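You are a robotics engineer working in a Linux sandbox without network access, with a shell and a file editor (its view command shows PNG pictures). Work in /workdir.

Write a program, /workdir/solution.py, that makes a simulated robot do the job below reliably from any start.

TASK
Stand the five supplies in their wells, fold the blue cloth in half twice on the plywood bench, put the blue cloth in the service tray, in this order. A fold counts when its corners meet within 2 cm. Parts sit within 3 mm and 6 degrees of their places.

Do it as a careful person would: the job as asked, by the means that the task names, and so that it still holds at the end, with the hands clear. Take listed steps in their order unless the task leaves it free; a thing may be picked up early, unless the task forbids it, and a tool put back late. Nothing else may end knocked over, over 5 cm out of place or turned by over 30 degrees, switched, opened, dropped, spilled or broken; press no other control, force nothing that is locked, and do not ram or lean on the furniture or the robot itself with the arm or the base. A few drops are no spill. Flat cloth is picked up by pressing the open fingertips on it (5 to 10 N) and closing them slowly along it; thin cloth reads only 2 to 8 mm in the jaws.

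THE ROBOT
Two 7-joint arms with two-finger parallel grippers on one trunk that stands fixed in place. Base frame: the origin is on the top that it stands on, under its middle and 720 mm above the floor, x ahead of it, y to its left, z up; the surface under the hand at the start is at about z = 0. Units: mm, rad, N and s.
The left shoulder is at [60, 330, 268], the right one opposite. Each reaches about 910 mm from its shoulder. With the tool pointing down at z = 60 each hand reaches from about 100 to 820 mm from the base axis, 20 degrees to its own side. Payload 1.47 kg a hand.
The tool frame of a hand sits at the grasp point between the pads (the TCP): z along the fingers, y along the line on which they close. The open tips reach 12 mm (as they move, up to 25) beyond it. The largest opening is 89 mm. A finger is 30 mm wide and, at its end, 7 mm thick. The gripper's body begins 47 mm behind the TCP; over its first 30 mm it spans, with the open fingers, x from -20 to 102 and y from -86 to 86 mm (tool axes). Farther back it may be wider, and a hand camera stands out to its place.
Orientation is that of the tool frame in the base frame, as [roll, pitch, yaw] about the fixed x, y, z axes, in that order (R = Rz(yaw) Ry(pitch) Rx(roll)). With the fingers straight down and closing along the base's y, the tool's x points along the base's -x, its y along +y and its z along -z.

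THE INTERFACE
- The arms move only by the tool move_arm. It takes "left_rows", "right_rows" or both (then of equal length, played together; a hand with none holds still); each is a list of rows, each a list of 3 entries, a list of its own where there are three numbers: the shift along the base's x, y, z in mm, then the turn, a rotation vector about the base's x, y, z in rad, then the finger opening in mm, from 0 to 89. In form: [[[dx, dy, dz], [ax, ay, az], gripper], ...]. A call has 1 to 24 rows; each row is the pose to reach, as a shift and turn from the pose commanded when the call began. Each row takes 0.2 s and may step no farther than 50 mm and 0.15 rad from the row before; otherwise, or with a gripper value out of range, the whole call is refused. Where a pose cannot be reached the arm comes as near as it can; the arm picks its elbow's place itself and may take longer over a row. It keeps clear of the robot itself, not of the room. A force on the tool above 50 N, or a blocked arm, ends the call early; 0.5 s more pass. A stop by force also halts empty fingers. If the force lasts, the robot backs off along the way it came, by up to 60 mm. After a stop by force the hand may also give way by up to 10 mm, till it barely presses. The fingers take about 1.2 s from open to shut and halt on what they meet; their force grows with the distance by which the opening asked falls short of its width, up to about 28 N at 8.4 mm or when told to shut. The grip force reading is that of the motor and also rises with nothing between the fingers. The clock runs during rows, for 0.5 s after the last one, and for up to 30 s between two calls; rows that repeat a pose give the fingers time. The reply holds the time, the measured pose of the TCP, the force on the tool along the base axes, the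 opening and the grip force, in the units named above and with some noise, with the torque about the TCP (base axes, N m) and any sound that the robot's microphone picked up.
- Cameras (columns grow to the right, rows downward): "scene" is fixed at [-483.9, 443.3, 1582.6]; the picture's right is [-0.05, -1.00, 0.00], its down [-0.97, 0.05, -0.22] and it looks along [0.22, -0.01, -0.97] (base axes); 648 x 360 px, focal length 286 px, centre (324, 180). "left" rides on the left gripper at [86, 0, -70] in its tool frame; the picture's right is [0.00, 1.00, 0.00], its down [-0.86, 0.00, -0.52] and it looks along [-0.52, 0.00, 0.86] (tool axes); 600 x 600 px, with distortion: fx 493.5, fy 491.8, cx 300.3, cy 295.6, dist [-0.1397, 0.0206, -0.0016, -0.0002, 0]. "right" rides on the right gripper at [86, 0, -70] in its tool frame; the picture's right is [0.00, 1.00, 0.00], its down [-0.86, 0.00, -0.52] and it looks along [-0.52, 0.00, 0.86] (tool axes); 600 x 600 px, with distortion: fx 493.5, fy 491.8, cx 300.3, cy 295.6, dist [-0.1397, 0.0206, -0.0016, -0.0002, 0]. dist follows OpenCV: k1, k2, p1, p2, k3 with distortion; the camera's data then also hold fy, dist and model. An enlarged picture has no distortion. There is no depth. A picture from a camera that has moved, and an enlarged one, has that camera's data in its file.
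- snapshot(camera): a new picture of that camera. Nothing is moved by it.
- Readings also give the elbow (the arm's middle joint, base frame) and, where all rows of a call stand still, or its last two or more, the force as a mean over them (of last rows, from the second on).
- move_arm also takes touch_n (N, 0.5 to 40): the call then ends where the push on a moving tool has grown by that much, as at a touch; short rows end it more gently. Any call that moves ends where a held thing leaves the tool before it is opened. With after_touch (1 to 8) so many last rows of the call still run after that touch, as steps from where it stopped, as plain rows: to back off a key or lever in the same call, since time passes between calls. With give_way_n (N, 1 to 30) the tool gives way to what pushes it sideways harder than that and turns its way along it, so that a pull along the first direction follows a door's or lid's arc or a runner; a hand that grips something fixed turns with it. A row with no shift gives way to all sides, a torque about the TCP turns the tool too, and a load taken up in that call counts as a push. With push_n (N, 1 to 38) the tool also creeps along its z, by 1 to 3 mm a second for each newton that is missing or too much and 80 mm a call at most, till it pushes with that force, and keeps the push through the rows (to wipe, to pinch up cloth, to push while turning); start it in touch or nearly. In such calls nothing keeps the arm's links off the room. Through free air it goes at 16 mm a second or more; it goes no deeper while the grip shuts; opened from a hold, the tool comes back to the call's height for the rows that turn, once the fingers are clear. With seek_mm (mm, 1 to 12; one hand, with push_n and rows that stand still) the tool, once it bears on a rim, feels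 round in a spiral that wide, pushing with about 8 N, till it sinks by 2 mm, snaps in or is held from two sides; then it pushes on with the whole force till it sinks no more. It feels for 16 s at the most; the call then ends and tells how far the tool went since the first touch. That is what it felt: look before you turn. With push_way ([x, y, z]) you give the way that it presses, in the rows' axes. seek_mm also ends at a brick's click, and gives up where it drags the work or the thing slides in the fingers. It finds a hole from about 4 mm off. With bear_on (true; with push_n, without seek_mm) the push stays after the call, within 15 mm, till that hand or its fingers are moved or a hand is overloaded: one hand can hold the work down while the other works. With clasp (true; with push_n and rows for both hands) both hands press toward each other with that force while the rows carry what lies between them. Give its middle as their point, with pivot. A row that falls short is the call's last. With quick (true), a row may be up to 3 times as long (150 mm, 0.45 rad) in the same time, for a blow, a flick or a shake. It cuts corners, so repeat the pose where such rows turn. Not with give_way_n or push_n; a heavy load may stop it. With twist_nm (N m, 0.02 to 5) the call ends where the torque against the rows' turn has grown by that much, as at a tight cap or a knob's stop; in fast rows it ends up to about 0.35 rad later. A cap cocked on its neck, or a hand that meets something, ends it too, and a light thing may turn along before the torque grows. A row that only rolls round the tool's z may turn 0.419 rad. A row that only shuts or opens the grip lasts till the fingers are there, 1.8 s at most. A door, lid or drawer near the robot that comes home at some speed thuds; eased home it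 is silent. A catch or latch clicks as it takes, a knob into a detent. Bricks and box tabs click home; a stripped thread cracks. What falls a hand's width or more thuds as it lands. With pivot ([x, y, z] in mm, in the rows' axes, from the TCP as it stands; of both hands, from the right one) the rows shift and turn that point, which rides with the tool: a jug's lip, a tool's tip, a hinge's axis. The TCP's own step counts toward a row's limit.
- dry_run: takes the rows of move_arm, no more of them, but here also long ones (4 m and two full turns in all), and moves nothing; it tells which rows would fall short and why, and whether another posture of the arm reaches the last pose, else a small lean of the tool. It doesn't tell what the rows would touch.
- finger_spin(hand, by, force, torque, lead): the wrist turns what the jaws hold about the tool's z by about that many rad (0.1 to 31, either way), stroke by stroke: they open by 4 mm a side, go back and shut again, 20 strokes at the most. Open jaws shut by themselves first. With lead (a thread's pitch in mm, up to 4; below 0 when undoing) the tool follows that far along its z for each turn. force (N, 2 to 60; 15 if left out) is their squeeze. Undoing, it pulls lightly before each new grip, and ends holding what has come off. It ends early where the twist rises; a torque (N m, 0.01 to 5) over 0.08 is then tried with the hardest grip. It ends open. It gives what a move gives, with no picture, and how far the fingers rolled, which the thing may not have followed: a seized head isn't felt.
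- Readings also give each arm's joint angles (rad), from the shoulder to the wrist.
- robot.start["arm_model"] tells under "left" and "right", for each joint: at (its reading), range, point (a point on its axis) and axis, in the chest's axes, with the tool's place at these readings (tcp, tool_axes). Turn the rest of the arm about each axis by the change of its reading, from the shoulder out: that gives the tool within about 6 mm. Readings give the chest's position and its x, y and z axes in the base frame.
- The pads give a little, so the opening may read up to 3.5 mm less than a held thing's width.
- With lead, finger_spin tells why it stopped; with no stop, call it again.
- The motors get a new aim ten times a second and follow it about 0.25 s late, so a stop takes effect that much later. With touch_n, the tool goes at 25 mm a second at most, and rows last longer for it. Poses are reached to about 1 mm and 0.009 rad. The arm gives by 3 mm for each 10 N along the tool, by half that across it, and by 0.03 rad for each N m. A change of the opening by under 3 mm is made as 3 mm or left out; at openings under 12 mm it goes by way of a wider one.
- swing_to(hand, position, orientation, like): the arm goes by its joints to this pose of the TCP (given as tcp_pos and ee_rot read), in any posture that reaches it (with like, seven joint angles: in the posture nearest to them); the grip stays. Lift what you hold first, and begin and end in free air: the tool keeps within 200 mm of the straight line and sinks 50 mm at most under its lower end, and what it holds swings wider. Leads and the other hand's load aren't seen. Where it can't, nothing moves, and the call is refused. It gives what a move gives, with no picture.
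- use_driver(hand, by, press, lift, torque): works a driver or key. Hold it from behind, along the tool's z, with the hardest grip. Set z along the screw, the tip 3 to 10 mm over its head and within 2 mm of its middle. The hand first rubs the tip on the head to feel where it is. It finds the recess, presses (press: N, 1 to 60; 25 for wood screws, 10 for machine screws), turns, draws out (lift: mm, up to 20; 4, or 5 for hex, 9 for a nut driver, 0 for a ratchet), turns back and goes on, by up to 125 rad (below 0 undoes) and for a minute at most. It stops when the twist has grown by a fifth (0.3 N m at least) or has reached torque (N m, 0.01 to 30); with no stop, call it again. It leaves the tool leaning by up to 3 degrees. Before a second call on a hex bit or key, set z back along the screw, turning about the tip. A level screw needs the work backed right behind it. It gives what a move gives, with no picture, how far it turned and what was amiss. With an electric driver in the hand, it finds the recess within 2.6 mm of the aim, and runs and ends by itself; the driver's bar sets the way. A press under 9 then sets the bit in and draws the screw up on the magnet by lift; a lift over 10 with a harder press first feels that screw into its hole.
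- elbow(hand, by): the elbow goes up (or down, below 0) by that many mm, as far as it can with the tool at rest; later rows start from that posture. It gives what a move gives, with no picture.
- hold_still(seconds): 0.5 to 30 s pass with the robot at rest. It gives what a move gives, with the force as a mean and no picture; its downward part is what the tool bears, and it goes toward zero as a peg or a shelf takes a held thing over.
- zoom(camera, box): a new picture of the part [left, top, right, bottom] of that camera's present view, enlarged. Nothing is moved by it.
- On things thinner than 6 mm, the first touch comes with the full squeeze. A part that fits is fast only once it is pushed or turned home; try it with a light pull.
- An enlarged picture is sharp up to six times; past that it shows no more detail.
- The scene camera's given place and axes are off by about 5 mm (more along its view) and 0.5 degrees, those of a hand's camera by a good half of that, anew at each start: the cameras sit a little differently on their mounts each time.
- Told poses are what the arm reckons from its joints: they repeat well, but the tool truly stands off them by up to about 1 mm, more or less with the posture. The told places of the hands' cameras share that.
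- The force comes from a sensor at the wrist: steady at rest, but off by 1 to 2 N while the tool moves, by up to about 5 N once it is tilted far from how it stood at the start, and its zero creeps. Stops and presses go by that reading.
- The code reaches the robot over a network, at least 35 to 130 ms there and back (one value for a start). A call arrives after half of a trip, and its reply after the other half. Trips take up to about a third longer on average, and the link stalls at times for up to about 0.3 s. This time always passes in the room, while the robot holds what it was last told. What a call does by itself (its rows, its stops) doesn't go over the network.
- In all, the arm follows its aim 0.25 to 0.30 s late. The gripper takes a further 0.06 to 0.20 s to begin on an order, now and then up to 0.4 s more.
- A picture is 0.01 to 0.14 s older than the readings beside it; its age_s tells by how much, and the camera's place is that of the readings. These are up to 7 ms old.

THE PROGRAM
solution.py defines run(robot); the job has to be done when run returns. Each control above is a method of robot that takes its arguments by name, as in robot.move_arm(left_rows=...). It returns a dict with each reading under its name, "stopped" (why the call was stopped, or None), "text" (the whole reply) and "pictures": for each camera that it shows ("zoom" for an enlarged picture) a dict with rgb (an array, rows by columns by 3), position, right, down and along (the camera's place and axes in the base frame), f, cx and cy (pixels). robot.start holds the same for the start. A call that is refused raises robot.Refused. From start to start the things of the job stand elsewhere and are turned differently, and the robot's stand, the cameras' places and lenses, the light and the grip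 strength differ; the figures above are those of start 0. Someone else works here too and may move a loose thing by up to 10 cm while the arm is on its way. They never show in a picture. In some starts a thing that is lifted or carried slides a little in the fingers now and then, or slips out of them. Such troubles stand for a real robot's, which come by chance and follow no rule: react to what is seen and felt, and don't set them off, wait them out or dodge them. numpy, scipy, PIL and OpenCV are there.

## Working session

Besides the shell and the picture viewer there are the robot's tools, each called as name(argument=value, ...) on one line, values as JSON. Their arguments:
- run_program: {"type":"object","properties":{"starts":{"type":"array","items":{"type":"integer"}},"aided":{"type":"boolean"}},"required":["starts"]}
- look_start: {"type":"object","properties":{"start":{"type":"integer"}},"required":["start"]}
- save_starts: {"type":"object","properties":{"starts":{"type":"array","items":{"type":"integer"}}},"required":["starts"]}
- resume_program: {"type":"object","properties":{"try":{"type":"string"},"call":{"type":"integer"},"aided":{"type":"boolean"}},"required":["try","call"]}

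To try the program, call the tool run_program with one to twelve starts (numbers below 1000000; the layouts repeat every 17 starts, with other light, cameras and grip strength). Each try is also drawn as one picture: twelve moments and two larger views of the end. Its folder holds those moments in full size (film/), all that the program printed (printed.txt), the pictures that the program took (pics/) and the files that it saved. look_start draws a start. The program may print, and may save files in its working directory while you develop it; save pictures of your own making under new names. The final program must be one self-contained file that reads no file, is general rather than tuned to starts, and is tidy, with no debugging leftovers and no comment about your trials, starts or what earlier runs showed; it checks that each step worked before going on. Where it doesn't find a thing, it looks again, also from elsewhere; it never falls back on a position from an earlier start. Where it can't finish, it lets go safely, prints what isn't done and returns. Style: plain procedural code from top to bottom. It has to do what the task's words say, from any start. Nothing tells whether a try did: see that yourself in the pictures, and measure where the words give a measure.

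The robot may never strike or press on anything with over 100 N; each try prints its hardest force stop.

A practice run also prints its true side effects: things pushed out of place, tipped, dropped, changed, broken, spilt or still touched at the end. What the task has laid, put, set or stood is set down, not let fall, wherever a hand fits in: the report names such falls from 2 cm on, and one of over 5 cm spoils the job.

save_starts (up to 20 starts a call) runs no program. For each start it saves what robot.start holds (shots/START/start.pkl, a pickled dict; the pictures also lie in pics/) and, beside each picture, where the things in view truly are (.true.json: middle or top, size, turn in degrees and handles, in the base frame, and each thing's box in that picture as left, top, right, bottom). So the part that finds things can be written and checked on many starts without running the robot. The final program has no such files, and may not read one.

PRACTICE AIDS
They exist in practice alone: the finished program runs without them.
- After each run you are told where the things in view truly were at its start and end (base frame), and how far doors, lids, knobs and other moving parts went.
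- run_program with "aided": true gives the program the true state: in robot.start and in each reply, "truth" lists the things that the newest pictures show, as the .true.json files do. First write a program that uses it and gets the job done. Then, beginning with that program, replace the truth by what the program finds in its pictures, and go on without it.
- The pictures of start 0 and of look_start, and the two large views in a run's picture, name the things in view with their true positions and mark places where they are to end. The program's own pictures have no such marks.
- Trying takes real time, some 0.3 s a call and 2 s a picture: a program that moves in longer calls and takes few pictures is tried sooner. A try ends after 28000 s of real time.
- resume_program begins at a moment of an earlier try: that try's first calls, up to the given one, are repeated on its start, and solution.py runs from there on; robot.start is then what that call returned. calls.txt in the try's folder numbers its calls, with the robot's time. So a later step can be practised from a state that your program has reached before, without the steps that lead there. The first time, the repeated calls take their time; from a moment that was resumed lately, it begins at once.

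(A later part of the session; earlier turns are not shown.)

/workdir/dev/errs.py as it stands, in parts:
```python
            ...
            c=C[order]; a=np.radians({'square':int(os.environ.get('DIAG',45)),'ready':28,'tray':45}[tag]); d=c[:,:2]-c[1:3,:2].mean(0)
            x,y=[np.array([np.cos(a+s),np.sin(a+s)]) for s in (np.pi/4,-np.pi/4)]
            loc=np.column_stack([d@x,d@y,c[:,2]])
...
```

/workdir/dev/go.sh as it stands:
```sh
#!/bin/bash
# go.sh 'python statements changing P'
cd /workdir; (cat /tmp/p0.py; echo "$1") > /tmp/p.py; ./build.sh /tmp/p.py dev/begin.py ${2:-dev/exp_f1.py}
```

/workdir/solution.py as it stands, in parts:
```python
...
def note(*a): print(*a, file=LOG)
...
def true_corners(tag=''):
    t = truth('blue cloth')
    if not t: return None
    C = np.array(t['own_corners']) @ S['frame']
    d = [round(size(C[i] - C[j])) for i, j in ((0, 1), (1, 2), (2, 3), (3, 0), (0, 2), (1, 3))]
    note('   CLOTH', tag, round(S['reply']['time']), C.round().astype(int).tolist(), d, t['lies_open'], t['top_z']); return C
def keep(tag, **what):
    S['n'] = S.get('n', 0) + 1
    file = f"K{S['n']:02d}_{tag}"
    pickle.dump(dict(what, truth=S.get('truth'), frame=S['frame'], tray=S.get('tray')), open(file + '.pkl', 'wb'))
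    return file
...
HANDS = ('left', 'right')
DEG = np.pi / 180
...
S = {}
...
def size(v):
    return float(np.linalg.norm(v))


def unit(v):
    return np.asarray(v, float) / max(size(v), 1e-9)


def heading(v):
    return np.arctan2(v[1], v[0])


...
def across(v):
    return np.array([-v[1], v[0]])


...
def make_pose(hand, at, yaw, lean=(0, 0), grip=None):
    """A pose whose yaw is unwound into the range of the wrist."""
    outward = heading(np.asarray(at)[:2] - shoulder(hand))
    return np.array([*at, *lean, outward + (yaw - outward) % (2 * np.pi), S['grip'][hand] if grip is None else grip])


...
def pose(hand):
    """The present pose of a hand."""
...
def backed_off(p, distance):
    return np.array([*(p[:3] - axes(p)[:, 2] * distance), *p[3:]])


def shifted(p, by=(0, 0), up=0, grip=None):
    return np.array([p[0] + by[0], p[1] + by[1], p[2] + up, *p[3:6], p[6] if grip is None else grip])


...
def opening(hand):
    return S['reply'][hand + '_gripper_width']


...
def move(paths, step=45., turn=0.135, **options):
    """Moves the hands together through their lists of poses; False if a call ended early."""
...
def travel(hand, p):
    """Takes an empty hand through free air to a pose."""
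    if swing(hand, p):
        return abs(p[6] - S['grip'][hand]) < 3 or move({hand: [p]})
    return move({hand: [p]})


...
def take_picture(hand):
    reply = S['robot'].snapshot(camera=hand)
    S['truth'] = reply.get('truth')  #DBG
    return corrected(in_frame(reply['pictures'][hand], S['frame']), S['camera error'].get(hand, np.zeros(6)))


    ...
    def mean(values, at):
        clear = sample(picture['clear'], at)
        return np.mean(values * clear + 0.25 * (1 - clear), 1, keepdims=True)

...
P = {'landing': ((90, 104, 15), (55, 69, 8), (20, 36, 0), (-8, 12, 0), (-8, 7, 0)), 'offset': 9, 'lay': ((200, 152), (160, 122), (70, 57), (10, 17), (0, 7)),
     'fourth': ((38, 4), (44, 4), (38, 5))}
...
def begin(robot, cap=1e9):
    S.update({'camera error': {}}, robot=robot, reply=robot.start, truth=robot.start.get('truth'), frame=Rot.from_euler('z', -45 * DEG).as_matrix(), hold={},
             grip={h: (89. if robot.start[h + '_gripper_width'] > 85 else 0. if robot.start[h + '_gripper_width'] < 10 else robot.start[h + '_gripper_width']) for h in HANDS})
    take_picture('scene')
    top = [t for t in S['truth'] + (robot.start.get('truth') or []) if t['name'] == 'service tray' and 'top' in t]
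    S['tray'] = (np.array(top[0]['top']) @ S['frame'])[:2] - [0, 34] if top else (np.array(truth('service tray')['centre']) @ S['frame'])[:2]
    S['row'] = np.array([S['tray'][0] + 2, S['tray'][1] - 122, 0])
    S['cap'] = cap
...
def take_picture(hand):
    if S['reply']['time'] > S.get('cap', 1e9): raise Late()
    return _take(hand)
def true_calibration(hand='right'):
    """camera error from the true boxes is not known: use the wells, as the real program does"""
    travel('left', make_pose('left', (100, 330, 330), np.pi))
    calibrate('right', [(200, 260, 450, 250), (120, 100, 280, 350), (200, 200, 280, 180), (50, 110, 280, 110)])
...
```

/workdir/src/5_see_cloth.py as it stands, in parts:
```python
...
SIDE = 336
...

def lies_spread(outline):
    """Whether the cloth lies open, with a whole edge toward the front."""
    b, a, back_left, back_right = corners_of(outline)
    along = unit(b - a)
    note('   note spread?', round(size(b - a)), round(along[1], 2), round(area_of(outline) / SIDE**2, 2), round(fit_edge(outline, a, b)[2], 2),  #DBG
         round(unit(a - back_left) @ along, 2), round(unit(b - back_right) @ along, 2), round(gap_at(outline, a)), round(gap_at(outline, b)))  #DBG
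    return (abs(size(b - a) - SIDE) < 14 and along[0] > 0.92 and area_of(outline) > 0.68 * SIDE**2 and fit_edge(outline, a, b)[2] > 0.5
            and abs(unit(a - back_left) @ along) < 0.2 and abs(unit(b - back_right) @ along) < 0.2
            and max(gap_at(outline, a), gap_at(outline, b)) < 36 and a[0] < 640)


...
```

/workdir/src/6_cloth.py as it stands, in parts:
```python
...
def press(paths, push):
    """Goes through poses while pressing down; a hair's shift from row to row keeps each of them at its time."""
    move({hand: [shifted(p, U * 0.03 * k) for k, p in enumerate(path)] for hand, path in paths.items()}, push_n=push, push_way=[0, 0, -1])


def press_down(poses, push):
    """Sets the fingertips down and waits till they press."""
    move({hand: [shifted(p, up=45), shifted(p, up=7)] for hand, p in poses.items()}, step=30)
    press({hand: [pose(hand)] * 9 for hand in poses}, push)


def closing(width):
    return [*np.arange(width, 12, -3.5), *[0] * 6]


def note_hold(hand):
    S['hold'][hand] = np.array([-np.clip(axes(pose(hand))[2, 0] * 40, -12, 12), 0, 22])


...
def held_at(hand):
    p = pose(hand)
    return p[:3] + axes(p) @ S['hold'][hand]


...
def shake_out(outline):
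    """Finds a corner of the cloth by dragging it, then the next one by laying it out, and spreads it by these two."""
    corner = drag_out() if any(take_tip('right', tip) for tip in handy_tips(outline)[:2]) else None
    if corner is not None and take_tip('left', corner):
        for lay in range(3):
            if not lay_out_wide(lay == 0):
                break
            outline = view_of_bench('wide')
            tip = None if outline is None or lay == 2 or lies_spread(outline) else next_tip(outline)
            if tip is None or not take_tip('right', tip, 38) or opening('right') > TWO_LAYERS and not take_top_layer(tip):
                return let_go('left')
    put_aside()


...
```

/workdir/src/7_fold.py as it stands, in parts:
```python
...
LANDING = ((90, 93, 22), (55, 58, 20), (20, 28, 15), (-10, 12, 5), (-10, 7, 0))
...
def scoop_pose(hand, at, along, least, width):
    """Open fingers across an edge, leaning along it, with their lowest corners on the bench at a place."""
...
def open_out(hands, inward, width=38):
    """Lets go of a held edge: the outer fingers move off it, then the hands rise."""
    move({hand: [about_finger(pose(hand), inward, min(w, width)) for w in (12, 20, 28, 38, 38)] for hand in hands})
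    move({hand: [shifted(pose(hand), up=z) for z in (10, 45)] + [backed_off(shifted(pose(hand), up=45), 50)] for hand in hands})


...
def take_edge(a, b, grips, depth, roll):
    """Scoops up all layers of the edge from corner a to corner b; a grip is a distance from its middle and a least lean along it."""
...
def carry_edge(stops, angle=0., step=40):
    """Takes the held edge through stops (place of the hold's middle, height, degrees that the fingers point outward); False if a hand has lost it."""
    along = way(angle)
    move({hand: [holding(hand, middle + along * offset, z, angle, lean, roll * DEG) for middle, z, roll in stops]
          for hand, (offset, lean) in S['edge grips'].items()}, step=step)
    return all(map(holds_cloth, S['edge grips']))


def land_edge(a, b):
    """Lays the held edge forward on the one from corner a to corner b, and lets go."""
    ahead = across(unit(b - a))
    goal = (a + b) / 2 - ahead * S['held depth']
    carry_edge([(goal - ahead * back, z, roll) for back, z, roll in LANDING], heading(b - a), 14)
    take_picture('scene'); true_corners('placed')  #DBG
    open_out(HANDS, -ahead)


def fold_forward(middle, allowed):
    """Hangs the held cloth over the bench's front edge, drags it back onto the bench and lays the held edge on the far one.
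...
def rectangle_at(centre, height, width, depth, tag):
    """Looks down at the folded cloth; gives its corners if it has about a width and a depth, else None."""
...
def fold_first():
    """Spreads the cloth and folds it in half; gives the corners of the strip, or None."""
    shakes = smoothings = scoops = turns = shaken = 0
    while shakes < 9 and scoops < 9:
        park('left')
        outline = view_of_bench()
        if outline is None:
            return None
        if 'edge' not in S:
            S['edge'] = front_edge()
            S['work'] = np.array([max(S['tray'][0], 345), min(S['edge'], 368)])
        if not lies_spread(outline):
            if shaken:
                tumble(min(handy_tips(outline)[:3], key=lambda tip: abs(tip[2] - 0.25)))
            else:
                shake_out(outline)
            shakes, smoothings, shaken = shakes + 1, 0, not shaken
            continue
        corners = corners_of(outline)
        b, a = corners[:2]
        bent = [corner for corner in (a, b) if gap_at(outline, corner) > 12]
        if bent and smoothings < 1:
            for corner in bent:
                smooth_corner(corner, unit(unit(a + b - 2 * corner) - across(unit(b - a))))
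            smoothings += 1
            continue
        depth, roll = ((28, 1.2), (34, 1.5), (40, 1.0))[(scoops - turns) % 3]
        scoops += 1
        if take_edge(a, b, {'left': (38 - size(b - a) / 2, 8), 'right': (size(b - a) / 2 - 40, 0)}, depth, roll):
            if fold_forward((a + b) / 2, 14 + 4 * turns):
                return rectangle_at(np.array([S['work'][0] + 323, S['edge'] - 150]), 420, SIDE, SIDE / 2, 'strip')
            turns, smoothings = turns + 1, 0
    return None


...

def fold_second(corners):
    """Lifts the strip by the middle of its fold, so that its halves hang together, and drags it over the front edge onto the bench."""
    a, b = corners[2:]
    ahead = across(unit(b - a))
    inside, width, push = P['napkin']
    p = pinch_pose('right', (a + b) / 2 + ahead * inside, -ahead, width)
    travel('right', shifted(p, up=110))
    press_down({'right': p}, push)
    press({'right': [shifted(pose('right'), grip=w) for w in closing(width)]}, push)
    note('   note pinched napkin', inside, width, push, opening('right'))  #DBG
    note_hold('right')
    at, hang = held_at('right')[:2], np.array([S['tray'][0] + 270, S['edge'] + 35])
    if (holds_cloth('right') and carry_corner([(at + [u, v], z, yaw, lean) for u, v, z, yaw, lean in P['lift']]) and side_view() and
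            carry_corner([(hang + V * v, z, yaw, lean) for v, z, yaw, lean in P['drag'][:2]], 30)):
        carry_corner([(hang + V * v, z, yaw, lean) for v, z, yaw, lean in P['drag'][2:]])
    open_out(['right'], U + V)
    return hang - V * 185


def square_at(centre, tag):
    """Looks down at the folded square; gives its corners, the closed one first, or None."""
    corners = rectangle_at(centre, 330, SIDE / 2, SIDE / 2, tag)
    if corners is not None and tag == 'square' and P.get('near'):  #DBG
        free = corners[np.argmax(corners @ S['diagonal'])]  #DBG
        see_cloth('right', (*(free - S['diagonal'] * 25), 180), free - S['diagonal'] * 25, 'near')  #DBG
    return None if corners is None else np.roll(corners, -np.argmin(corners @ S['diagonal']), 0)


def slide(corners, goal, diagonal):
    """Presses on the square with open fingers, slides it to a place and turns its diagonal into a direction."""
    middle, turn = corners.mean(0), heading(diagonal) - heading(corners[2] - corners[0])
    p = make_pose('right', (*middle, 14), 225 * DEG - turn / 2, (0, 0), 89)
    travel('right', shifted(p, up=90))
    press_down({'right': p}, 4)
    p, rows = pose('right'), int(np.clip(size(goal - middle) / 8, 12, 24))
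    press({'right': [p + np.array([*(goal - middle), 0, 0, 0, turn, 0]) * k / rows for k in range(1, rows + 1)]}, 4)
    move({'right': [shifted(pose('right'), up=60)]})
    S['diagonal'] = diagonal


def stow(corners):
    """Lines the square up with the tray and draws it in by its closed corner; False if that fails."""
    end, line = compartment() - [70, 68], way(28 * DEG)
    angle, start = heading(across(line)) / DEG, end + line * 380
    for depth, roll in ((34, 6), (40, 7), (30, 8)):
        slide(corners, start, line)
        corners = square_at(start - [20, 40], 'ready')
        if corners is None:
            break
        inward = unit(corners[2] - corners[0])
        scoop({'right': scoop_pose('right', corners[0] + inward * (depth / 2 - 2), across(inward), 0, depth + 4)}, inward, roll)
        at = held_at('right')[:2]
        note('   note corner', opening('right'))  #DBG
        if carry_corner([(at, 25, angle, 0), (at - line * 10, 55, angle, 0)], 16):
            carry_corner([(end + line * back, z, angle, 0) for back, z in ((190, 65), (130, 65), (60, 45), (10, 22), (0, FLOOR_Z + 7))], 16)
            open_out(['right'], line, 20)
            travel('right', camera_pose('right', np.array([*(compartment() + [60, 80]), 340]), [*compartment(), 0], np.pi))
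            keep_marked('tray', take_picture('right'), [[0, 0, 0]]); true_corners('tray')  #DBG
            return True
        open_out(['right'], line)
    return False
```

View /tmp/m.png

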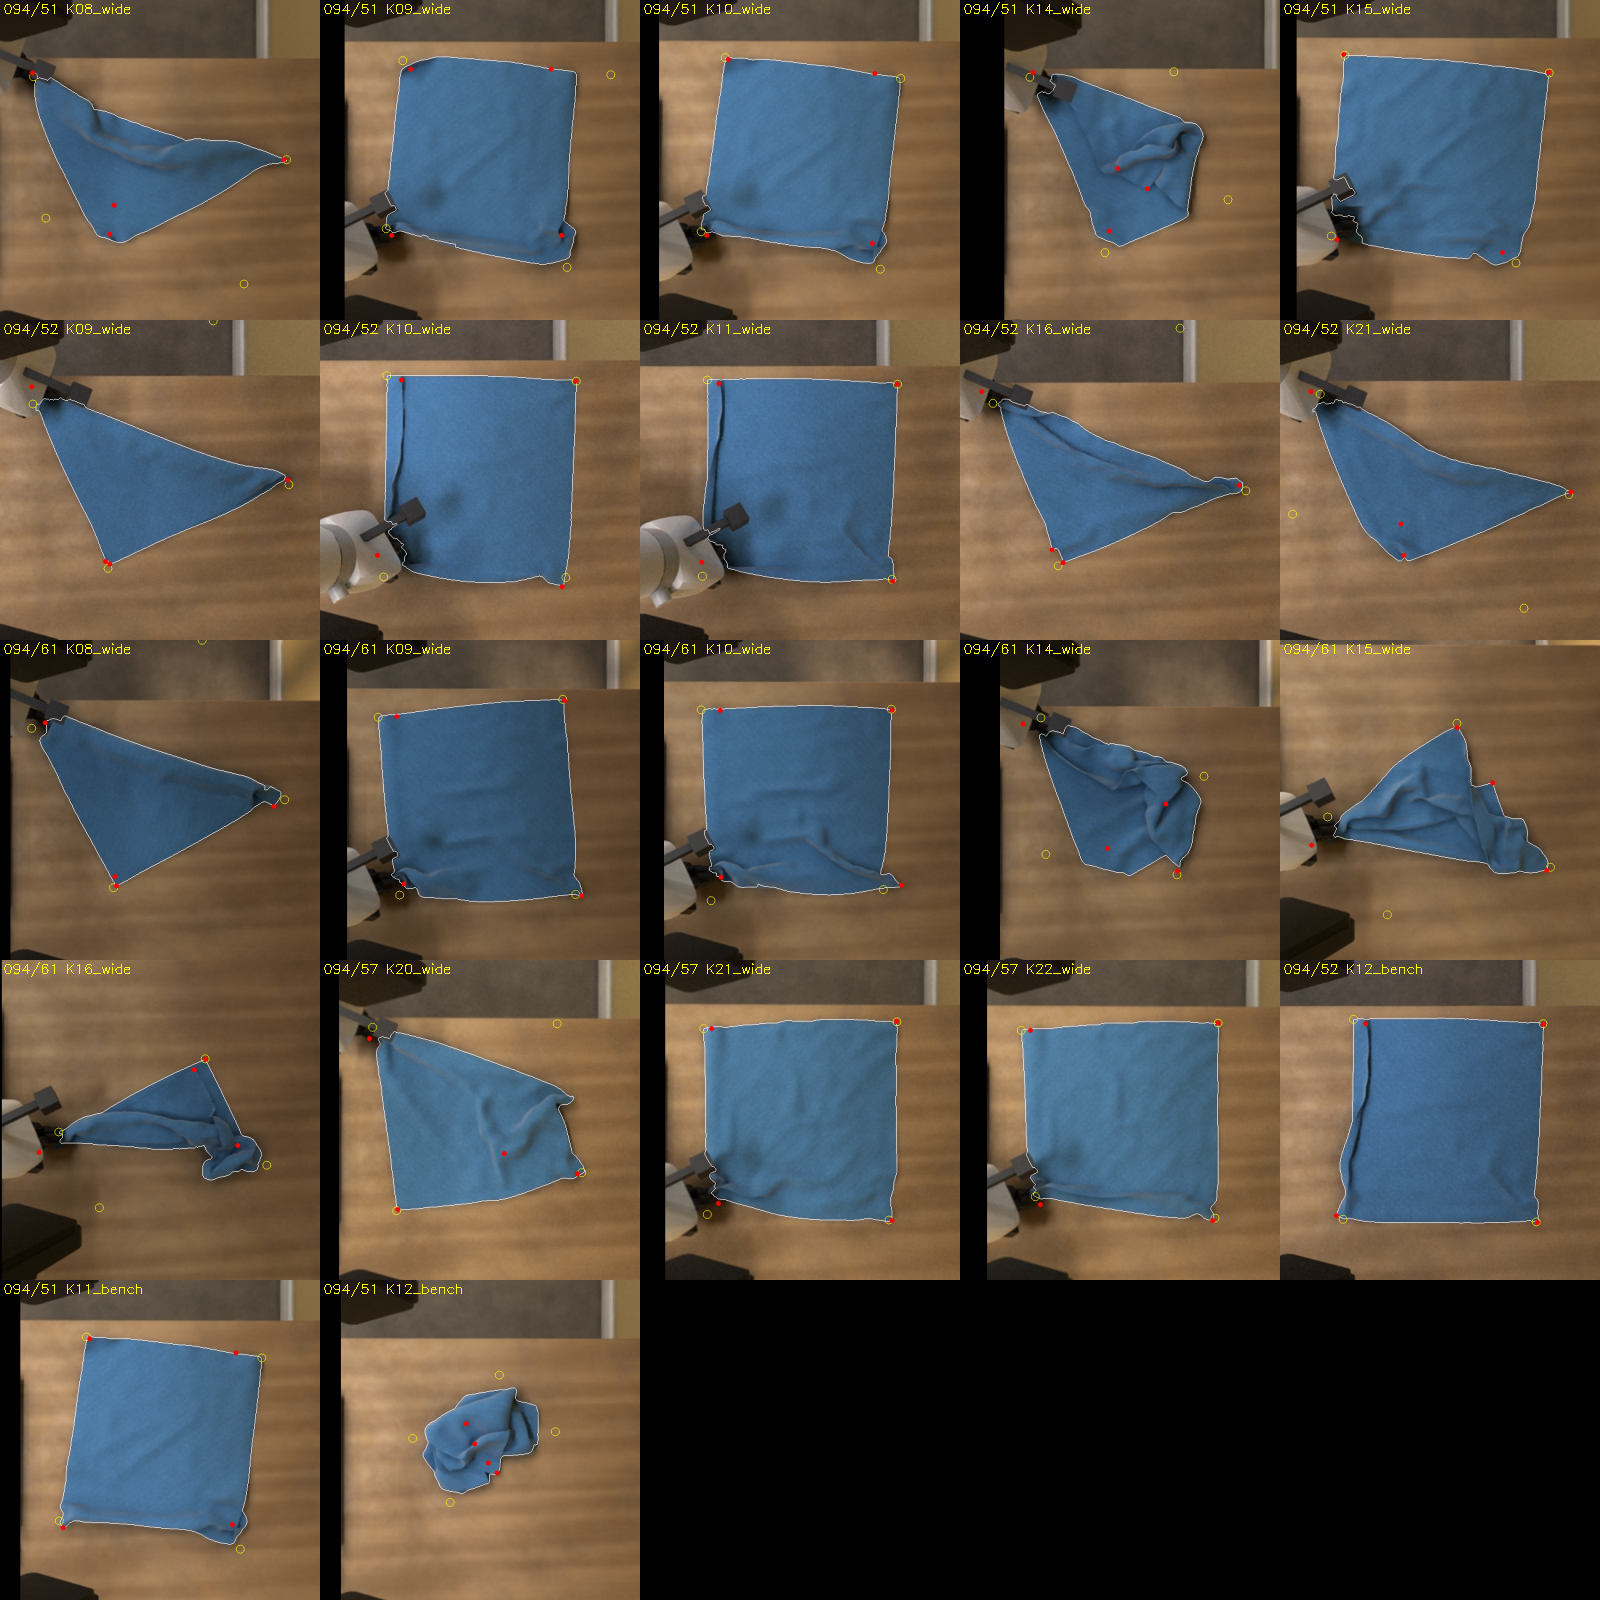

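```bash
cd /workdir; python3 - <<'E'
s=open('src/7_fold.py').read()
old=s[s.index("def fold_second(corners):"):s.index("def square_at(")]
new='''def slide(middle, yaw, shift, turn):
    """Presses on the folded cloth with open fingers, and slides and turns it on the bench."""
    travel('right', make_pose('right', (*middle, 104), yaw, (0, 0), 89))
    press_down({'right': make_pose('right', (*middle, 14), yaw)}, 4)
    p, rows = pose('right'), int(np.clip(max(size(shift) / 8, abs(turn) / 0.06), 12, 24))
    press({'right': [p + np.array([shift[0] * s**(1 + abs(turn)**2 / 2.5), shift[1] * s, 0, 0, 0, turn * s, 0]) for s in np.arange(1, rows + 1) / rows]}, 4)
    move({'right': [shifted(pose('right'), up=60)]})


def pinch_ridge(poses):
    press_down(poses, 6)
    keep('down', picture=take_picture('right'))  #DBG
    press({hand: [shifted(pose(hand), grip=width) for width in closing(p[6])] for hand, p in poses.items()}, 6)
    note('   note pinched napkin', opening('left'), opening('right'))  #DBG


def fold_second(corners):
    """Turns the strip end-on, lifts it by its middle line so that its halves hang together, and drags it over the front edge onto the bench.

    The right hand's fingertips stand on the very edge of the lower layer, or they would take the upper one alone."""
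    along, goal = unit(corners[0] - corners[1]), np.array([S['tray'][0] + 250, S['edge'] - 200])
    slide(corners.mean(0), heading(along) - 90 * DEG, goal - corners.mean(0), -90 * DEG - heading(along))
    corners = rectangle_at(goal + V * 20, 400, SIDE / 2, SIDE, 'turned')
    if corners is None:
        return None
    middle, along = corners.mean(0), unit(corners[0] + corners[3] - corners[1] - corners[2])
    rim = (S['outline'][abs((S['outline'] - middle) @ across(along)) < 22] - middle) @ along
    poses = {'left': scoop_pose('left', middle + along * (np.median(rim[rim < 0]) + 10), along, 24, 36),
             'right': scoop_pose('right', middle + along * np.median(rim[rim > 0]), along, -11, 36)}
    for hand in reversed(poses):
        travel(hand, backed_off(shifted(poses[hand], up=60), 60))
    pinch_ridge(poses)
    if opening('right') < 3.1:
        press({'right': [shifted(pose('right'), grip=width) for width in np.arange(12, 42, 3.5)]}, 6)
        pinch_ridge({'right': scoop_pose('right', middle + along * (np.median(rim[rim > 0]) + 2), along, -20, 38)})
    for hand in HANDS:
        note_hold(hand)
    S['edge grips'] = {hand: ((held_at(hand)[:2] - middle) @ along + side, poses[hand][3:5] @ along) for hand, side in zip(HANDS, (-1, 1))}
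    hang = np.array([middle[0], S['edge'] + 35])
    carry_edge([(middle, 16, 0), (middle, 40, 0)], heading(along), 20)  #DBG
    keep('lift', picture=take_picture('right')); true_corners('way')  #DBG
    if carry_edge([(middle, 200, 0)], heading(along), 30) and carry_edge([(hang, 200, 0), (hang, 50, 0)], 0, 35):
        take_picture('scene'); true_corners('way')  #DBG
        carry_edge([(hang - V * back, z, 0) for back, z in ((120, 45), (225, 30), (235, 7))], 0, 20)
    open_out(HANDS, V)
    S['diagonal'] = unit(U + V)
    return square_at(hang - V * 155, 'square')


'''
s=s.replace(old,new)
old=s[s.index("def slide(corners, goal, diagonal):"):s.index("def stow(")]
s=s.replace(old,'')
s=s.replace("""        slide(corners, start, line)
""","""        turn = heading(line) - heading(corners[2] - corners[0])
        slide(corners.mean(0), 225 * DEG - turn / 2, start - corners.mean(0), turn)
        S['diagonal'] = line
""")
s=s.replace("""    carry_edge([(goal - ahead * back, z, roll) for back, z, roll in LANDING], heading(b - a), 14)
""","""    for back, z, roll in LANDING:
        carry_edge([(goal - ahead * back, z, roll)], heading(b - a), 14)
        if back in (55, 20):  #DBG
            for hand in HANDS: keep(f'land{back}_' + hand, picture=take_picture(hand))  #DBG
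            take_picture('scene'); true_corners(f'land{back}')  #DBG
""").replace("""    for back, z, roll in LANDING:
        carry_edge([(goal - ahead * back, z, roll)], heading(b - a), 14)
        if back in (55, 20):  #DBG
            for hand in HANDS: keep(f'land{back}_' + hand, picture=take_picture(hand))  #DBG
            take_picture('scene'); true_corners(f'land{back}')  #DBG
""","""    for part in (LANDING[:2], LANDING[2:3], LANDING[3:]):
        carry_edge([(goal - ahead * back, z, roll) for back, z, roll in part], heading(b - a), 14)
        if part[-1][0] > 0:  #DBG
            for hand in HANDS: keep(f'land{part[-1][0]}_' + hand, picture=take_picture(hand))  #DBG
            take_picture('scene'); true_corners(f'land{part[-1][0]}')  #DBG
""")
s=s.replace("""        if not lies_spread(outline):
            if shaken:""","""        whole = lies_spread(outline, 14)
        if not whole and (hems == 2 or not lies_spread(outline, 70)):
            if shaken:""").replace("shakes = smoothings = scoops = turns = shaken = 0","shakes = smoothings = scoops = turns = hems = shaken = 0")
s=s.replace("shakes, smoothings, shaken = shakes + 1, 0, not shaken","shakes, smoothings, hems, shaken = shakes + 1, 0, 0, not shaken")
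s=s.replace("        if bent and smoothings < 1:","        if whole and bent and smoothings < 1:")
s=s.replace("""        if take_edge(a, b, {'left': (38 - size(b - a) / 2, 8), 'right': (size(b - a) / 2 - 40, 0)}, depth, roll):
            if fold_forward((a + b) / 2, 14 + 4 * turns):""","""        apart = size(b - a) / 2 - (38 if whole else 54)
        if take_edge(a, b, {'left': (-apart, 8), 'right': (apart, 0)}, depth, roll):
            if fold_forward((a + b) / 2, (14 + 4 * turns) * whole):""")
s=s.replace("            turns, smoothings = turns + 1, 0\n","            turns, smoothings, hems = turns + 1, 0, hems + (not whole)\n")
open('src/7_fold.py','w').write(s)
s=open('src/5_see_cloth.py').read()
s=s.replace('def lies_spread(outline):\n    """Whether the cloth lies open, with a whole edge toward the front."""','def lies_spread(outline, slack):\n    """Whether the cloth lies open, with an edge toward the front that is whole but for some slack."""').replace("abs(size(b - a) - SIDE) < 14 and along","abs(size(b - a) - SIDE) < slack and along")
open('src/5_see_cloth.py','w').write(s)
s=open('src/6_cloth.py').read()
s=s.replace("lay == 2 or lies_spread(outline)","lay == 2 or lies_spread(outline, 70)")
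open('src/6_cloth.py','w').write(s)
E
cat > dev/exp_cloth.py <<'E'

def run(robot):
    begin(robot, P['cap'])
    try:
        true_calibration()
        corners = fold_first()
        corners = None if corners is None else fold_second(corners)
        print('stowed', corners is not None and stow(corners))
    except Late:
        print('late')
E
sed -i "s/x,y=\[np.array(\[np.cos(a+s),np.sin(a+s)\]) for s in (np.pi\/4,-np.pi\/4)\]/x,y=[np.array([np.cos(a+s),np.sin(a+s)]) for s in (-np.pi\/4,np.pi\/4)]/" dev/errs.py
dev/go.sh "P.update(cap=380, near=1)" dev/exp_cloth.py; python3 -m pyflakes solution.py 2>/dev/null | head; python3 -m py_compile solution.py; sed -n '/^def stow/,$p' src/7_fold.py | head -12
```

```text
def stow(corners):
    """Lines the square up with the tray and draws it in by its closed corner; False if that fails."""
    end, line = compartment() - [70, 68], way(28 * DEG)
    angle, start = heading(across(line)) / DEG, end + line * 380
    for depth, roll in ((34, 6), (40, 7), (30, 8)):
        turn = heading(line) - heading(corners[2] - corners[0])
        slide(corners.mean(0), 225 * DEG - turn / 2, start - corners.mean(0), turn)
        S['diagonal'] = line
        corners = square_at(start - [20, 40], 'ready')
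        if corners is None:
            break
        inward = unit(corners[2] - corners[0])
```

run_program(starts=[67,68,69,70,71,72,73,74,75,76,77,83], aided=true)

```text
start 67: the program ran to its end; ended at 299 s after 151 calls; force stops 0; side effects: none; picture: runs/107_start67/film.png
truly, at the start (base frame, mm): contact spray can middle [105.0, 81.0, 62.0], turned 27.0 degrees; flux bottle middle [42.0, 166.0, 16.0], turned -135.0 degrees; paste jar middle [122.0, -2.0, 36.0], turned 180.0 degrees; blue cloth middle [528.0, -562.0, 21.0], its own corners [[617.0, -645.0, 7.0], [604.0, -563.0, 1.0], [470.0, -484.0, 1.0], [511.0, -646.0, 1.0]], 21% lying open; plywood bench top [99.0, -184.0, 0.0], turned 135.0 degrees; service tray top [335.0, -117.0, 4.0], turned 135.0 degrees; service tray middle [311.0, -141.0, 15.0], turned 135.0 degrees; supplies mat middle [170.0, 71.0, 6.0], turned 135.0 degrees
truly, at the end (base frame, mm): contact spray can middle [105.0, 81.0, 62.0], turned 27.0 degrees; flux bottle middle [42.0, 166.0, 16.0], turned -135.0 degrees; glue tube middle [288.0, 50.0, 42.0], turned 33.0 degrees; paste jar middle [122.0, -2.0, 36.0], turned 180.0 degrees; blue cloth middle [318.0, -160.0, 12.0], its own corners [[408.0, -210.0, 20.0], [414.0, -205.0, 30.0], [415.0, -203.0, 25.0], [414.0, -204.0, 22.0]], 24% lying open; plywood bench top [99.0, -184.0, 0.0], turned 135.0 degrees; service tray top [335.0, -117.0, 4.0], turned 135.0 degrees; service tray middle [311.0, -141.0, 15.0], turned 135.0 degrees; supplies mat middle [170.0, 71.0, 6.0], turned 135.0 degrees
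stowed True

start 68: the program ran to its end; ended at 289 s after 140 calls; force stops 0; side effects: none; picture: runs/107_start68/film.png
truly, at the start (base frame, mm): contact spray can middle [162.0, -55.0, 62.0], turned 104.0 degrees; flux bottle middle [249.0, 13.0, 47.0], turned -58.0 degrees; paste jar middle [175.0, 136.0, 36.0], turned -151.0 degrees; blue cloth middle [616.0, -557.0, 20.0], its own corners [[680.0, -662.0, 4.0], [686.0, -559.0, 2.0], [576.0, -476.0, 1.0], [577.0, -641.0, 5.0]], 24% lying open; plywood bench top [134.0, -219.0, 0.0], turned 135.0 degrees; service tray top [370.0, -153.0, 4.0], turned 135.0 degrees; service tray middle [346.0, -177.0, 15.0], turned 135.0 degrees; supplies mat middle [203.0, 25.0, 6.0], turned 136.0 degrees
truly, at the end (base frame, mm): contact spray can middle [162.0, -55.0, 62.0], turned 104.0 degrees; flux bottle middle [249.0, 13.0, 47.0], turned -58.0 degrees; solder tube middle [131.0, 18.0, 47.0], turned -116.0 degrees; glue tube middle [242.0, 77.0, 42.0], turned 148.0 degrees; paste jar middle [175.0, 136.0, 36.0], turned -151.0 degrees; blue cloth middle [351.0, -198.0, 10.0], its own corners [[435.0, -254.0, 25.0], [440.0, -247.0, 30.0], [443.0, -246.0, 31.0], [441.0, -248.0, 27.0]], 24% lying open; plywood bench top [134.0, -219.0, 0.0], turned 135.0 degrees; service tray top [370.0, -153.0, 4.0], turned 135.0 degrees; service tray middle [346.0, -177.0, 15.0], turned 135.0 degrees; supplies mat middle [203.0, 25.0, 6.0], turned 136.0 degrees
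stowed True

start 69: the program ran to its end; ended at 386 s after 166 calls; force stops 1, the hardest at 50 N; side effects: none; picture: runs/107_start69/film.png
truly, at the start (base frame, mm): contact spray can middle [99.0, 173.0, 62.0], turned 23.0 degrees; glue tube middle [10.0, 170.0, 10.0], turned 43.0 degrees; paste jar middle [194.0, 144.0, 36.0], turned -33.0 degrees; blue cloth middle [483.0, -496.0, 21.0], its own corners [[532.0, -598.0, 8.0], [553.0, -506.0, 1.0], [461.0, -428.0, 1.0], [420.0, -587.0, 9.0]], 22% lying open; plywood bench top [64.0, -149.0, 0.0], turned 135.0 degrees; service tray top [300.0, -82.0, 4.0], turned 135.0 degrees; service tray middle [276.0, -106.0, 15.0], turned 135.0 degrees
truly, at the end (base frame, mm): contact spray can middle [99.0, 173.0, 62.0], turned 23.0 degrees; glue tube middle [10.0, 170.0, 10.0], turned 43.0 degrees; paste jar middle [194.0, 144.0, 36.0], turned -33.0 degrees; blue cloth middle [596.0, -375.0, 4.0], its own corners [[636.0, -205.0, 10.0], [499.0, -310.0, 3.0], [674.0, -528.0, 1.0], [809.0, -389.0, 1.0]], 65% lying open; plywood bench top [64.0, -149.0, 0.0], turned 135.0 degrees; service tray top [300.0, -82.0, 4.0], turned 135.0 degrees; supplies mat middle [134.0, 106.0, 6.0], turned 135.0 degrees; service tray middle [276.0, -106.0, 15.0], turned 135.0 degrees
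late

start 70: the program ran to its end; ended at 304 s after 147 calls; force stops 0; side effects: none; picture: runs/107_start70/film.png
truly, at the start (base frame, mm): contact spray can middle [147.0, -28.0, 62.0], turned -109.0 degrees; flux bottle middle [65.0, 171.0, 16.0], turned 45.0 degrees; solder tube middle [249.0, 184.0, 12.0], turned -36.0 degrees; glue tube middle [120.0, 214.0, 10.0], turned 40.0 degrees; paste jar middle [124.0, 49.0, 36.0], turned 52.0 degrees; blue cloth middle [532.0, -486.0, 24.0], its own corners [[607.0, -559.0, 3.0], [600.0, -480.0, 1.0], [505.0, -403.0, 2.0], [486.0, -577.0, 1.0]], 19% lying open; service tray top [335.0, -117.0, 4.0], turned 135.0 degrees; service tray middle [311.0, -141.0, 15.0], turned 135.0 degrees; supplies mat middle [170.0, 71.0, 6.0], turned 135.0 degrees
truly, at the end (base frame, mm): contact spray can middle [147.0, -28.0, 62.0], turned -109.0 degrees; paste jar middle [124.0, 49.0, 36.0], turned 52.0 degrees; blue cloth middle [317.0, -160.0, 9.0], its own corners [[403.0, -215.0, 23.0], [401.0, -198.0, 28.0], [415.0, -204.0, 23.0], [407.0, -211.0, 25.0]], 25% lying open; service tray top [335.0, -117.0, 4.0], turned 135.0 degrees; service tray middle [311.0, -141.0, 15.0], turned 135.0 degrees; supplies mat middle [170.0, 71.0, 6.0], turned 135.0 degrees
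stowed True

start 71: the program ran to its end; ended at 418 s after 167 calls; force stops 0; side effects: none; picture: runs/107_start71/film.png
truly, at the start (base frame, mm): contact spray can middle [182.0, -20.0, 62.0], turned 41.0 degrees; flux bottle middle [325.0, 113.0, 16.0], turned 134.0 degrees; solder tube middle [167.0, 37.0, 47.0], turned -2.0 degrees; glue tube middle [190.0, 77.0, 42.0], turned 97.0 degrees; paste jar middle [181.0, 157.0, 36.0], turned 10.0 degrees; blue cloth middle [650.0, -525.0, 22.0], its own corners [[656.0, -648.0, 17.0], [724.0, -587.0, 17.0], [642.0, -451.0, 2.0], [537.0, -532.0, 1.0]], 21% lying open; plywood bench top [134.0, -219.0, 0.0], turned 135.0 degrees; service tray top [370.0, -153.0, 4.0], turned 135.0 degrees; service tray middle [346.0, -177.0, 15.0], turned 135.0 degrees; supplies mat middle [184.0, 44.0, 6.0], turned 134.0 degrees
truly, at the end (base frame, mm): contact spray can middle [182.0, -20.0, 62.0], turned 41.0 degrees; flux bottle middle [325.0, 113.0, 16.0], turned 134.0 degrees; solder tube middle [167.0, 37.0, 47.0], turned -2.0 degrees; glue tube middle [190.0, 77.0, 42.0], turned 97.0 degrees; paste jar middle [181.0, 157.0, 36.0], turned 10.0 degrees; blue cloth middle [630.0, -259.0, 18.0], its own corners [[738.0, -169.0, 2.0], [555.0, -268.0, 1.0], [549.0, -238.0, 10.0], [564.0, -323.0, 12.0]], 19% lying open; service tray top [370.0, -153.0, 4.0], turned 135.0 degrees; supplies mat middle [184.0, 44.0, 6.0], turned 134.0 degrees
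late

start 72: the program ran to its end; ended at 311 s after 149 calls; force stops 0; side effects: none; picture: runs/107_start72/film.png
truly, at the start (base frame, mm): contact spray can middle [235.0, 30.0, 62.0], turned 41.0 degrees; flux bottle middle [128.0, -6.0, 47.0], turned 164.0 degrees; solder tube middle [314.0, 61.0, 47.0], turned -116.0 degrees; glue tube middle [131.0, -85.0, 10.0], turned 129.0 degrees; paste jar middle [188.0, 87.0, 36.0], turned 138.0 degrees; blue cloth middle [640.0, -555.0, 21.0], its own corners [[640.0, -674.0, 1.0], [713.0, -604.0, 1.0], [637.0, -485.0, 1.0], [591.0, -624.0, 6.0]], 21% lying open; plywood bench top [134.0, -219.0, 0.0], turned 135.0 degrees; service tray top [371.0, -153.0, 4.0], turned 135.0 degrees; service tray middle [346.0, -177.0, 15.0], turned 135.0 degrees; supplies mat middle [176.0, 69.0, 6.0], turned 131.0 degrees
truly, at the end (base frame, mm): contact spray can middle [235.0, 30.0, 62.0], turned 41.0 degrees; flux bottle middle [128.0, -6.0, 47.0], turned 164.0 degrees; solder tube middle [314.0, 61.0, 47.0], turned -116.0 degrees; glue tube middle [131.0, -85.0, 10.0], turned 129.0 degrees; blue cloth middle [353.0, -195.0, 10.0], its own corners [[439.0, -249.0, 21.0], [446.0, -243.0, 30.0], [450.0, -238.0, 27.0], [446.0, -242.0, 24.0]], 24% lying open; plywood bench top [134.0, -219.0, 0.0], turned 135.0 degrees; service tray top [370.0, -152.0, 4.0], turned 135.0 degrees; service tray middle [346.0, -177.0, 15.0], turned 135.0 degrees; supplies mat middle [176.0, 69.0, 6.0], turned 131.0 degrees
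stowed True

start 73: the program ran to its end; ended at 300 s after 149 calls; force stops 0; side effects: none; picture: runs/107_start73/film.png
truly, at the start (base frame, mm): contact spray can middle [87.0, -57.0, 19.0], turned 140.0 degrees; flux bottle middle [132.0, 176.0, 47.0], turned 153.0 degrees; solder tube middle [138.0, 104.0, 47.0], turned 10.0 degrees; paste jar middle [249.0, 142.0, 36.0], turned -78.0 degrees; blue cloth middle [589.0, -484.0, 22.0], its own corners [[658.0, -576.0, 10.0], [662.0, -492.0, 1.0], [576.0, -359.0, 2.0], [535.0, -576.0, 1.0]], 23% lying open; plywood bench top [99.0, -184.0, 0.0], turned 135.0 degrees; service tray top [335.0, -117.0, 4.0], turned 135.0 degrees; service tray middle [311.0, -141.0, 15.0], turned 135.0 degrees; supplies mat middle [183.0, 85.0, 6.0], turned 141.0 degrees
truly, at the end (base frame, mm): contact spray can middle [87.0, -57.0, 19.0], turned 140.0 degrees; flux bottle middle [132.0, 176.0, 47.0], turned 153.0 degrees; solder tube middle [138.0, 104.0, 47.0], turned 10.0 degrees; glue tube middle [192.0, 38.0, 42.0], turned -47.0 degrees; paste jar middle [249.0, 142.0, 36.0], turned -78.0 degrees; blue cloth middle [321.0, -149.0, 9.0], its own corners [[425.0, -186.0, 5.0], [413.0, -205.0, 25.0], [426.0, -190.0, 10.0], [426.0, -189.0, 8.0]], 25% lying open; plywood bench top [99.0, -184.0, 0.0], turned 135.0 degrees; service tray top [335.0, -117.0, 4.0], turned 135.0 degrees; service tray middle [311.0, -141.0, 15.0], turned 135.0 degrees; supplies mat middle [183.0, 85.0, 6.0], turned 141.0 degrees
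stowed True

start 74: the program ran to its end; ended at 247 s after 123 calls; force stops 0; side effects: none; picture: runs/107_start74/film.png
truly, at the start (base frame, mm): contact spray can middle [184.0, 59.0, 62.0], turned 41.0 degrees; paste jar middle [240.0, 6.0, 36.0], turned -123.0 degrees; blue cloth middle [583.0, -537.0, 22.0], its own corners [[600.0, -658.0, 1.0], [649.0, -555.0, 1.0], [581.0, -459.0, 1.0], [526.0, -615.0, 2.0]], 22% lying open; plywood bench top [134.0, -219.0, 0.0], turned 135.0 degrees; service tray top [370.0, -153.0, 4.0], turned 135.0 degrees; service tray middle [346.0, -177.0, 15.0], turned 135.0 degrees; supplies mat middle [198.0, 42.0, 6.0], turned 134.0 degrees
truly, at the end (base frame, mm): contact spray can middle [184.0, 59.0, 62.0], turned 41.0 degrees; paste jar middle [240.0, 6.0, 36.0], turned -123.0 degrees; blue cloth middle [601.0, -242.0, 5.0], its own corners [[722.0, -269.0, 1.0], [723.0, -270.0, 4.0], [678.0, -139.0, 8.0], [673.0, -138.0, 1.0]], 32% lying open; plywood bench top [134.0, -219.0, 0.0], turned 135.0 degrees; service tray top [370.0, -153.0, 4.0], turned 135.0 degrees; service tray middle [346.0, -177.0, 15.0], turned 135.0 degrees; supplies mat middle [198.0, 42.0, 6.0], turned 134.0 degrees
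stowed False

start 75: the program ran to its end; ended at 370 s after 195 calls; force stops 0; side effects: none; picture: runs/107_start75/film.png
truly, at the start (base frame, mm): contact spray can middle [141.0, -39.0, 62.0], turned -34.0 degrees; paste jar middle [233.0, 48.0, 36.0], turned 19.0 degrees; blue cloth middle [528.0, -497.0, 20.0], its own corners [[628.0, -580.0, 9.0], [605.0, -502.0, 1.0], [489.0, -401.0, 1.0], [509.0, -562.0, 26.0]], 24% lying open; plywood bench top [99.0, -184.0, 0.0], turned 135.0 degrees; service tray top [335.0, -117.0, 4.0], turned 135.0 degrees; service tray middle [311.0, -141.0, 15.0], turned 135.0 degrees
truly, at the end (base frame, mm): contact spray can middle [141.0, -39.0, 62.0], turned -34.0 degrees; solder tube middle [122.0, 40.0, 47.0], turned 132.0 degrees; glue tube middle [243.0, 185.0, 10.0], turned -52.0 degrees; paste jar middle [233.0, 48.0, 36.0], turned 19.0 degrees; blue cloth middle [321.0, -159.0, 10.0], its own corners [[405.0, -213.0, 27.0], [413.0, -202.0, 28.0], [420.0, -198.0, 25.0], [409.0, -209.0, 29.0]], 25% lying open; service tray top [335.0, -117.0, 4.0], turned 135.0 degrees; service tray middle [311.0, -141.0, 15.0], turned 135.0 degrees; supplies mat middle [163.0, 76.0, 6.0], turned 132.0 degrees
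stowed True

start 76: the program ran to its end; ended at 349 s after 171 calls; force stops 0; side effects: none; picture: runs/107_start76/film.png
truly, at the start (base frame, mm): contact spray can middle [76.0, 152.0, 19.0], turned -132.0 degrees; flux bottle middle [118.0, 45.0, 47.0], turned 135.0 degrees; solder tube middle [151.0, -103.0, 12.0], turned 139.0 degrees; paste jar middle [273.0, 175.0, 22.0], turned -47.0 degrees; blue cloth middle [590.0, -598.0, 21.0], its own corners [[659.0, -687.0, 8.0], [667.0, -590.0, 1.0], [561.0, -501.0, 1.0], [541.0, -690.0, 1.0]], 20% lying open; plywood bench top [134.0, -219.0, 0.0], turned 135.0 degrees; service tray top [371.0, -153.0, 4.0], turned 135.0 degrees; service tray middle [346.0, -177.0, 15.0], turned 135.0 degrees; supplies mat middle [205.0, 35.0, 6.0], turned 135.0 degrees
truly, at the end (base frame, mm): contact spray can middle [76.0, 152.0, 19.0], turned -132.0 degrees; flux bottle middle [118.0, 45.0, 47.0], turned 135.0 degrees; solder tube middle [151.0, -103.0, 12.0], turned 139.0 degrees; glue tube middle [312.0, 4.0, 42.0], turned -110.0 degrees; paste jar middle [273.0, 175.0, 22.0], turned -47.0 degrees; blue cloth middle [350.0, -207.0, 12.0], its own corners [[426.0, -263.0, 36.0], [431.0, -258.0, 39.0], [428.0, -258.0, 40.0], [421.0, -268.0, 33.0]], 24% lying open; service tray top [371.0, -153.0, 4.0], turned 135.0 degrees; service tray middle [346.0, -177.0, 15.0], turned 135.0 degrees; supplies mat middle [205.0, 35.0, 6.0], turned 135.0 degrees
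stowed True

start 77: the program ran to its end; ended at 414 s after 160 calls; force stops 0; side effects: none; picture: runs/107_start77/film.png
truly, at the start (base frame, mm): contact spray can middle [290.0, 58.0, 62.0], turned -96.0 degrees; flux bottle middle [159.0, -37.0, 47.0], turned -71.0 degrees; paste jar middle [198.0, 58.0, 36.0], turned 125.0 degrees; blue cloth middle [648.0, -522.0, 22.0], its own corners [[683.0, -641.0, 5.0], [724.0, -525.0, 1.0], [661.0, -422.0, 1.0], [553.0, -574.0, 1.0]], 21% lying open; plywood bench top [134.0, -219.0, 0.0], turned 135.0 degrees; service tray top [370.0, -153.0, 4.0], turned 135.0 degrees; service tray middle [346.0, -177.0, 15.0], turned 135.0 degrees; supplies mat middle [203.0, 56.0, 6.0], turned 124.0 degrees
truly, at the end (base frame, mm): contact spray can middle [290.0, 58.0, 62.0], turned -96.0 degrees; flux bottle middle [159.0, -37.0, 47.0], turned -71.0 degrees; paste jar middle [198.0, 58.0, 36.0], turned 125.0 degrees; blue cloth middle [621.0, -337.0, 15.0], its own corners [[613.0, -356.0, 29.0], [575.0, -369.0, 26.0], [553.0, -345.0, 10.0], [680.0, -382.0, 1.0]], 21% lying open; plywood bench top [134.0, -219.0, 0.0], turned 135.0 degrees; service tray top [370.0, -153.0, 4.0], turned 135.0 degrees; supplies mat middle [203.0, 56.0, 6.0], turned 124.0 degrees
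late

start 83: the program ran to its end; ended at 317 s after 158 calls; force stops 0; side effects: none; picture: runs/107_start83/film.png
truly, at the start (base frame, mm): contact spray can middle [216.0, 65.0, 62.0], turned -113.0 degrees; flux bottle middle [114.0, 159.0, 47.0], turned 14.0 degrees; solder tube middle [125.0, 67.0, 47.0], turned 105.0 degrees; glue tube middle [171.0, 123.0, 42.0], turned 141.0 degrees; paste jar middle [237.0, 149.0, 36.0], turned 62.0 degrees; blue cloth middle [558.0, -431.0, 22.0], its own corners [[617.0, -528.0, 10.0], [620.0, -424.0, 1.0], [548.0, -343.0, 1.0], [523.0, -533.0, 2.0]], 20% lying open; plywood bench top [134.0, -149.0, 0.0], turned 135.0 degrees; service tray top [371.0, -82.0, 4.0], turned 135.0 degrees; service tray middle [346.0, -106.0, 15.0], turned 135.0 degrees; supplies mat middle [197.0, 119.0, 6.0], turned 135.0 degrees
truly, at the end (base frame, mm): contact spray can middle [216.0, 65.0, 62.0], turned -113.0 degrees; solder tube middle [125.0, 67.0, 47.0], turned 105.0 degrees; paste jar middle [237.0, 149.0, 36.0], turned 62.0 degrees; blue cloth middle [356.0, -126.0, 10.0], its own corners [[443.0, -175.0, 27.0], [428.0, -156.0, 25.0], [453.0, -166.0, 32.0], [447.0, -171.0, 27.0]], 24% lying open; plywood bench top [134.0, -149.0, 0.0], turned 135.0 degrees; service tray top [370.0, -82.0, 4.0], turned 135.0 degrees; service tray middle [346.0, -106.0, 15.0], turned 135.0 degrees; supplies mat middle [197.0, 119.0, 6.0], turned 135.0 degrees
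stowed True
```

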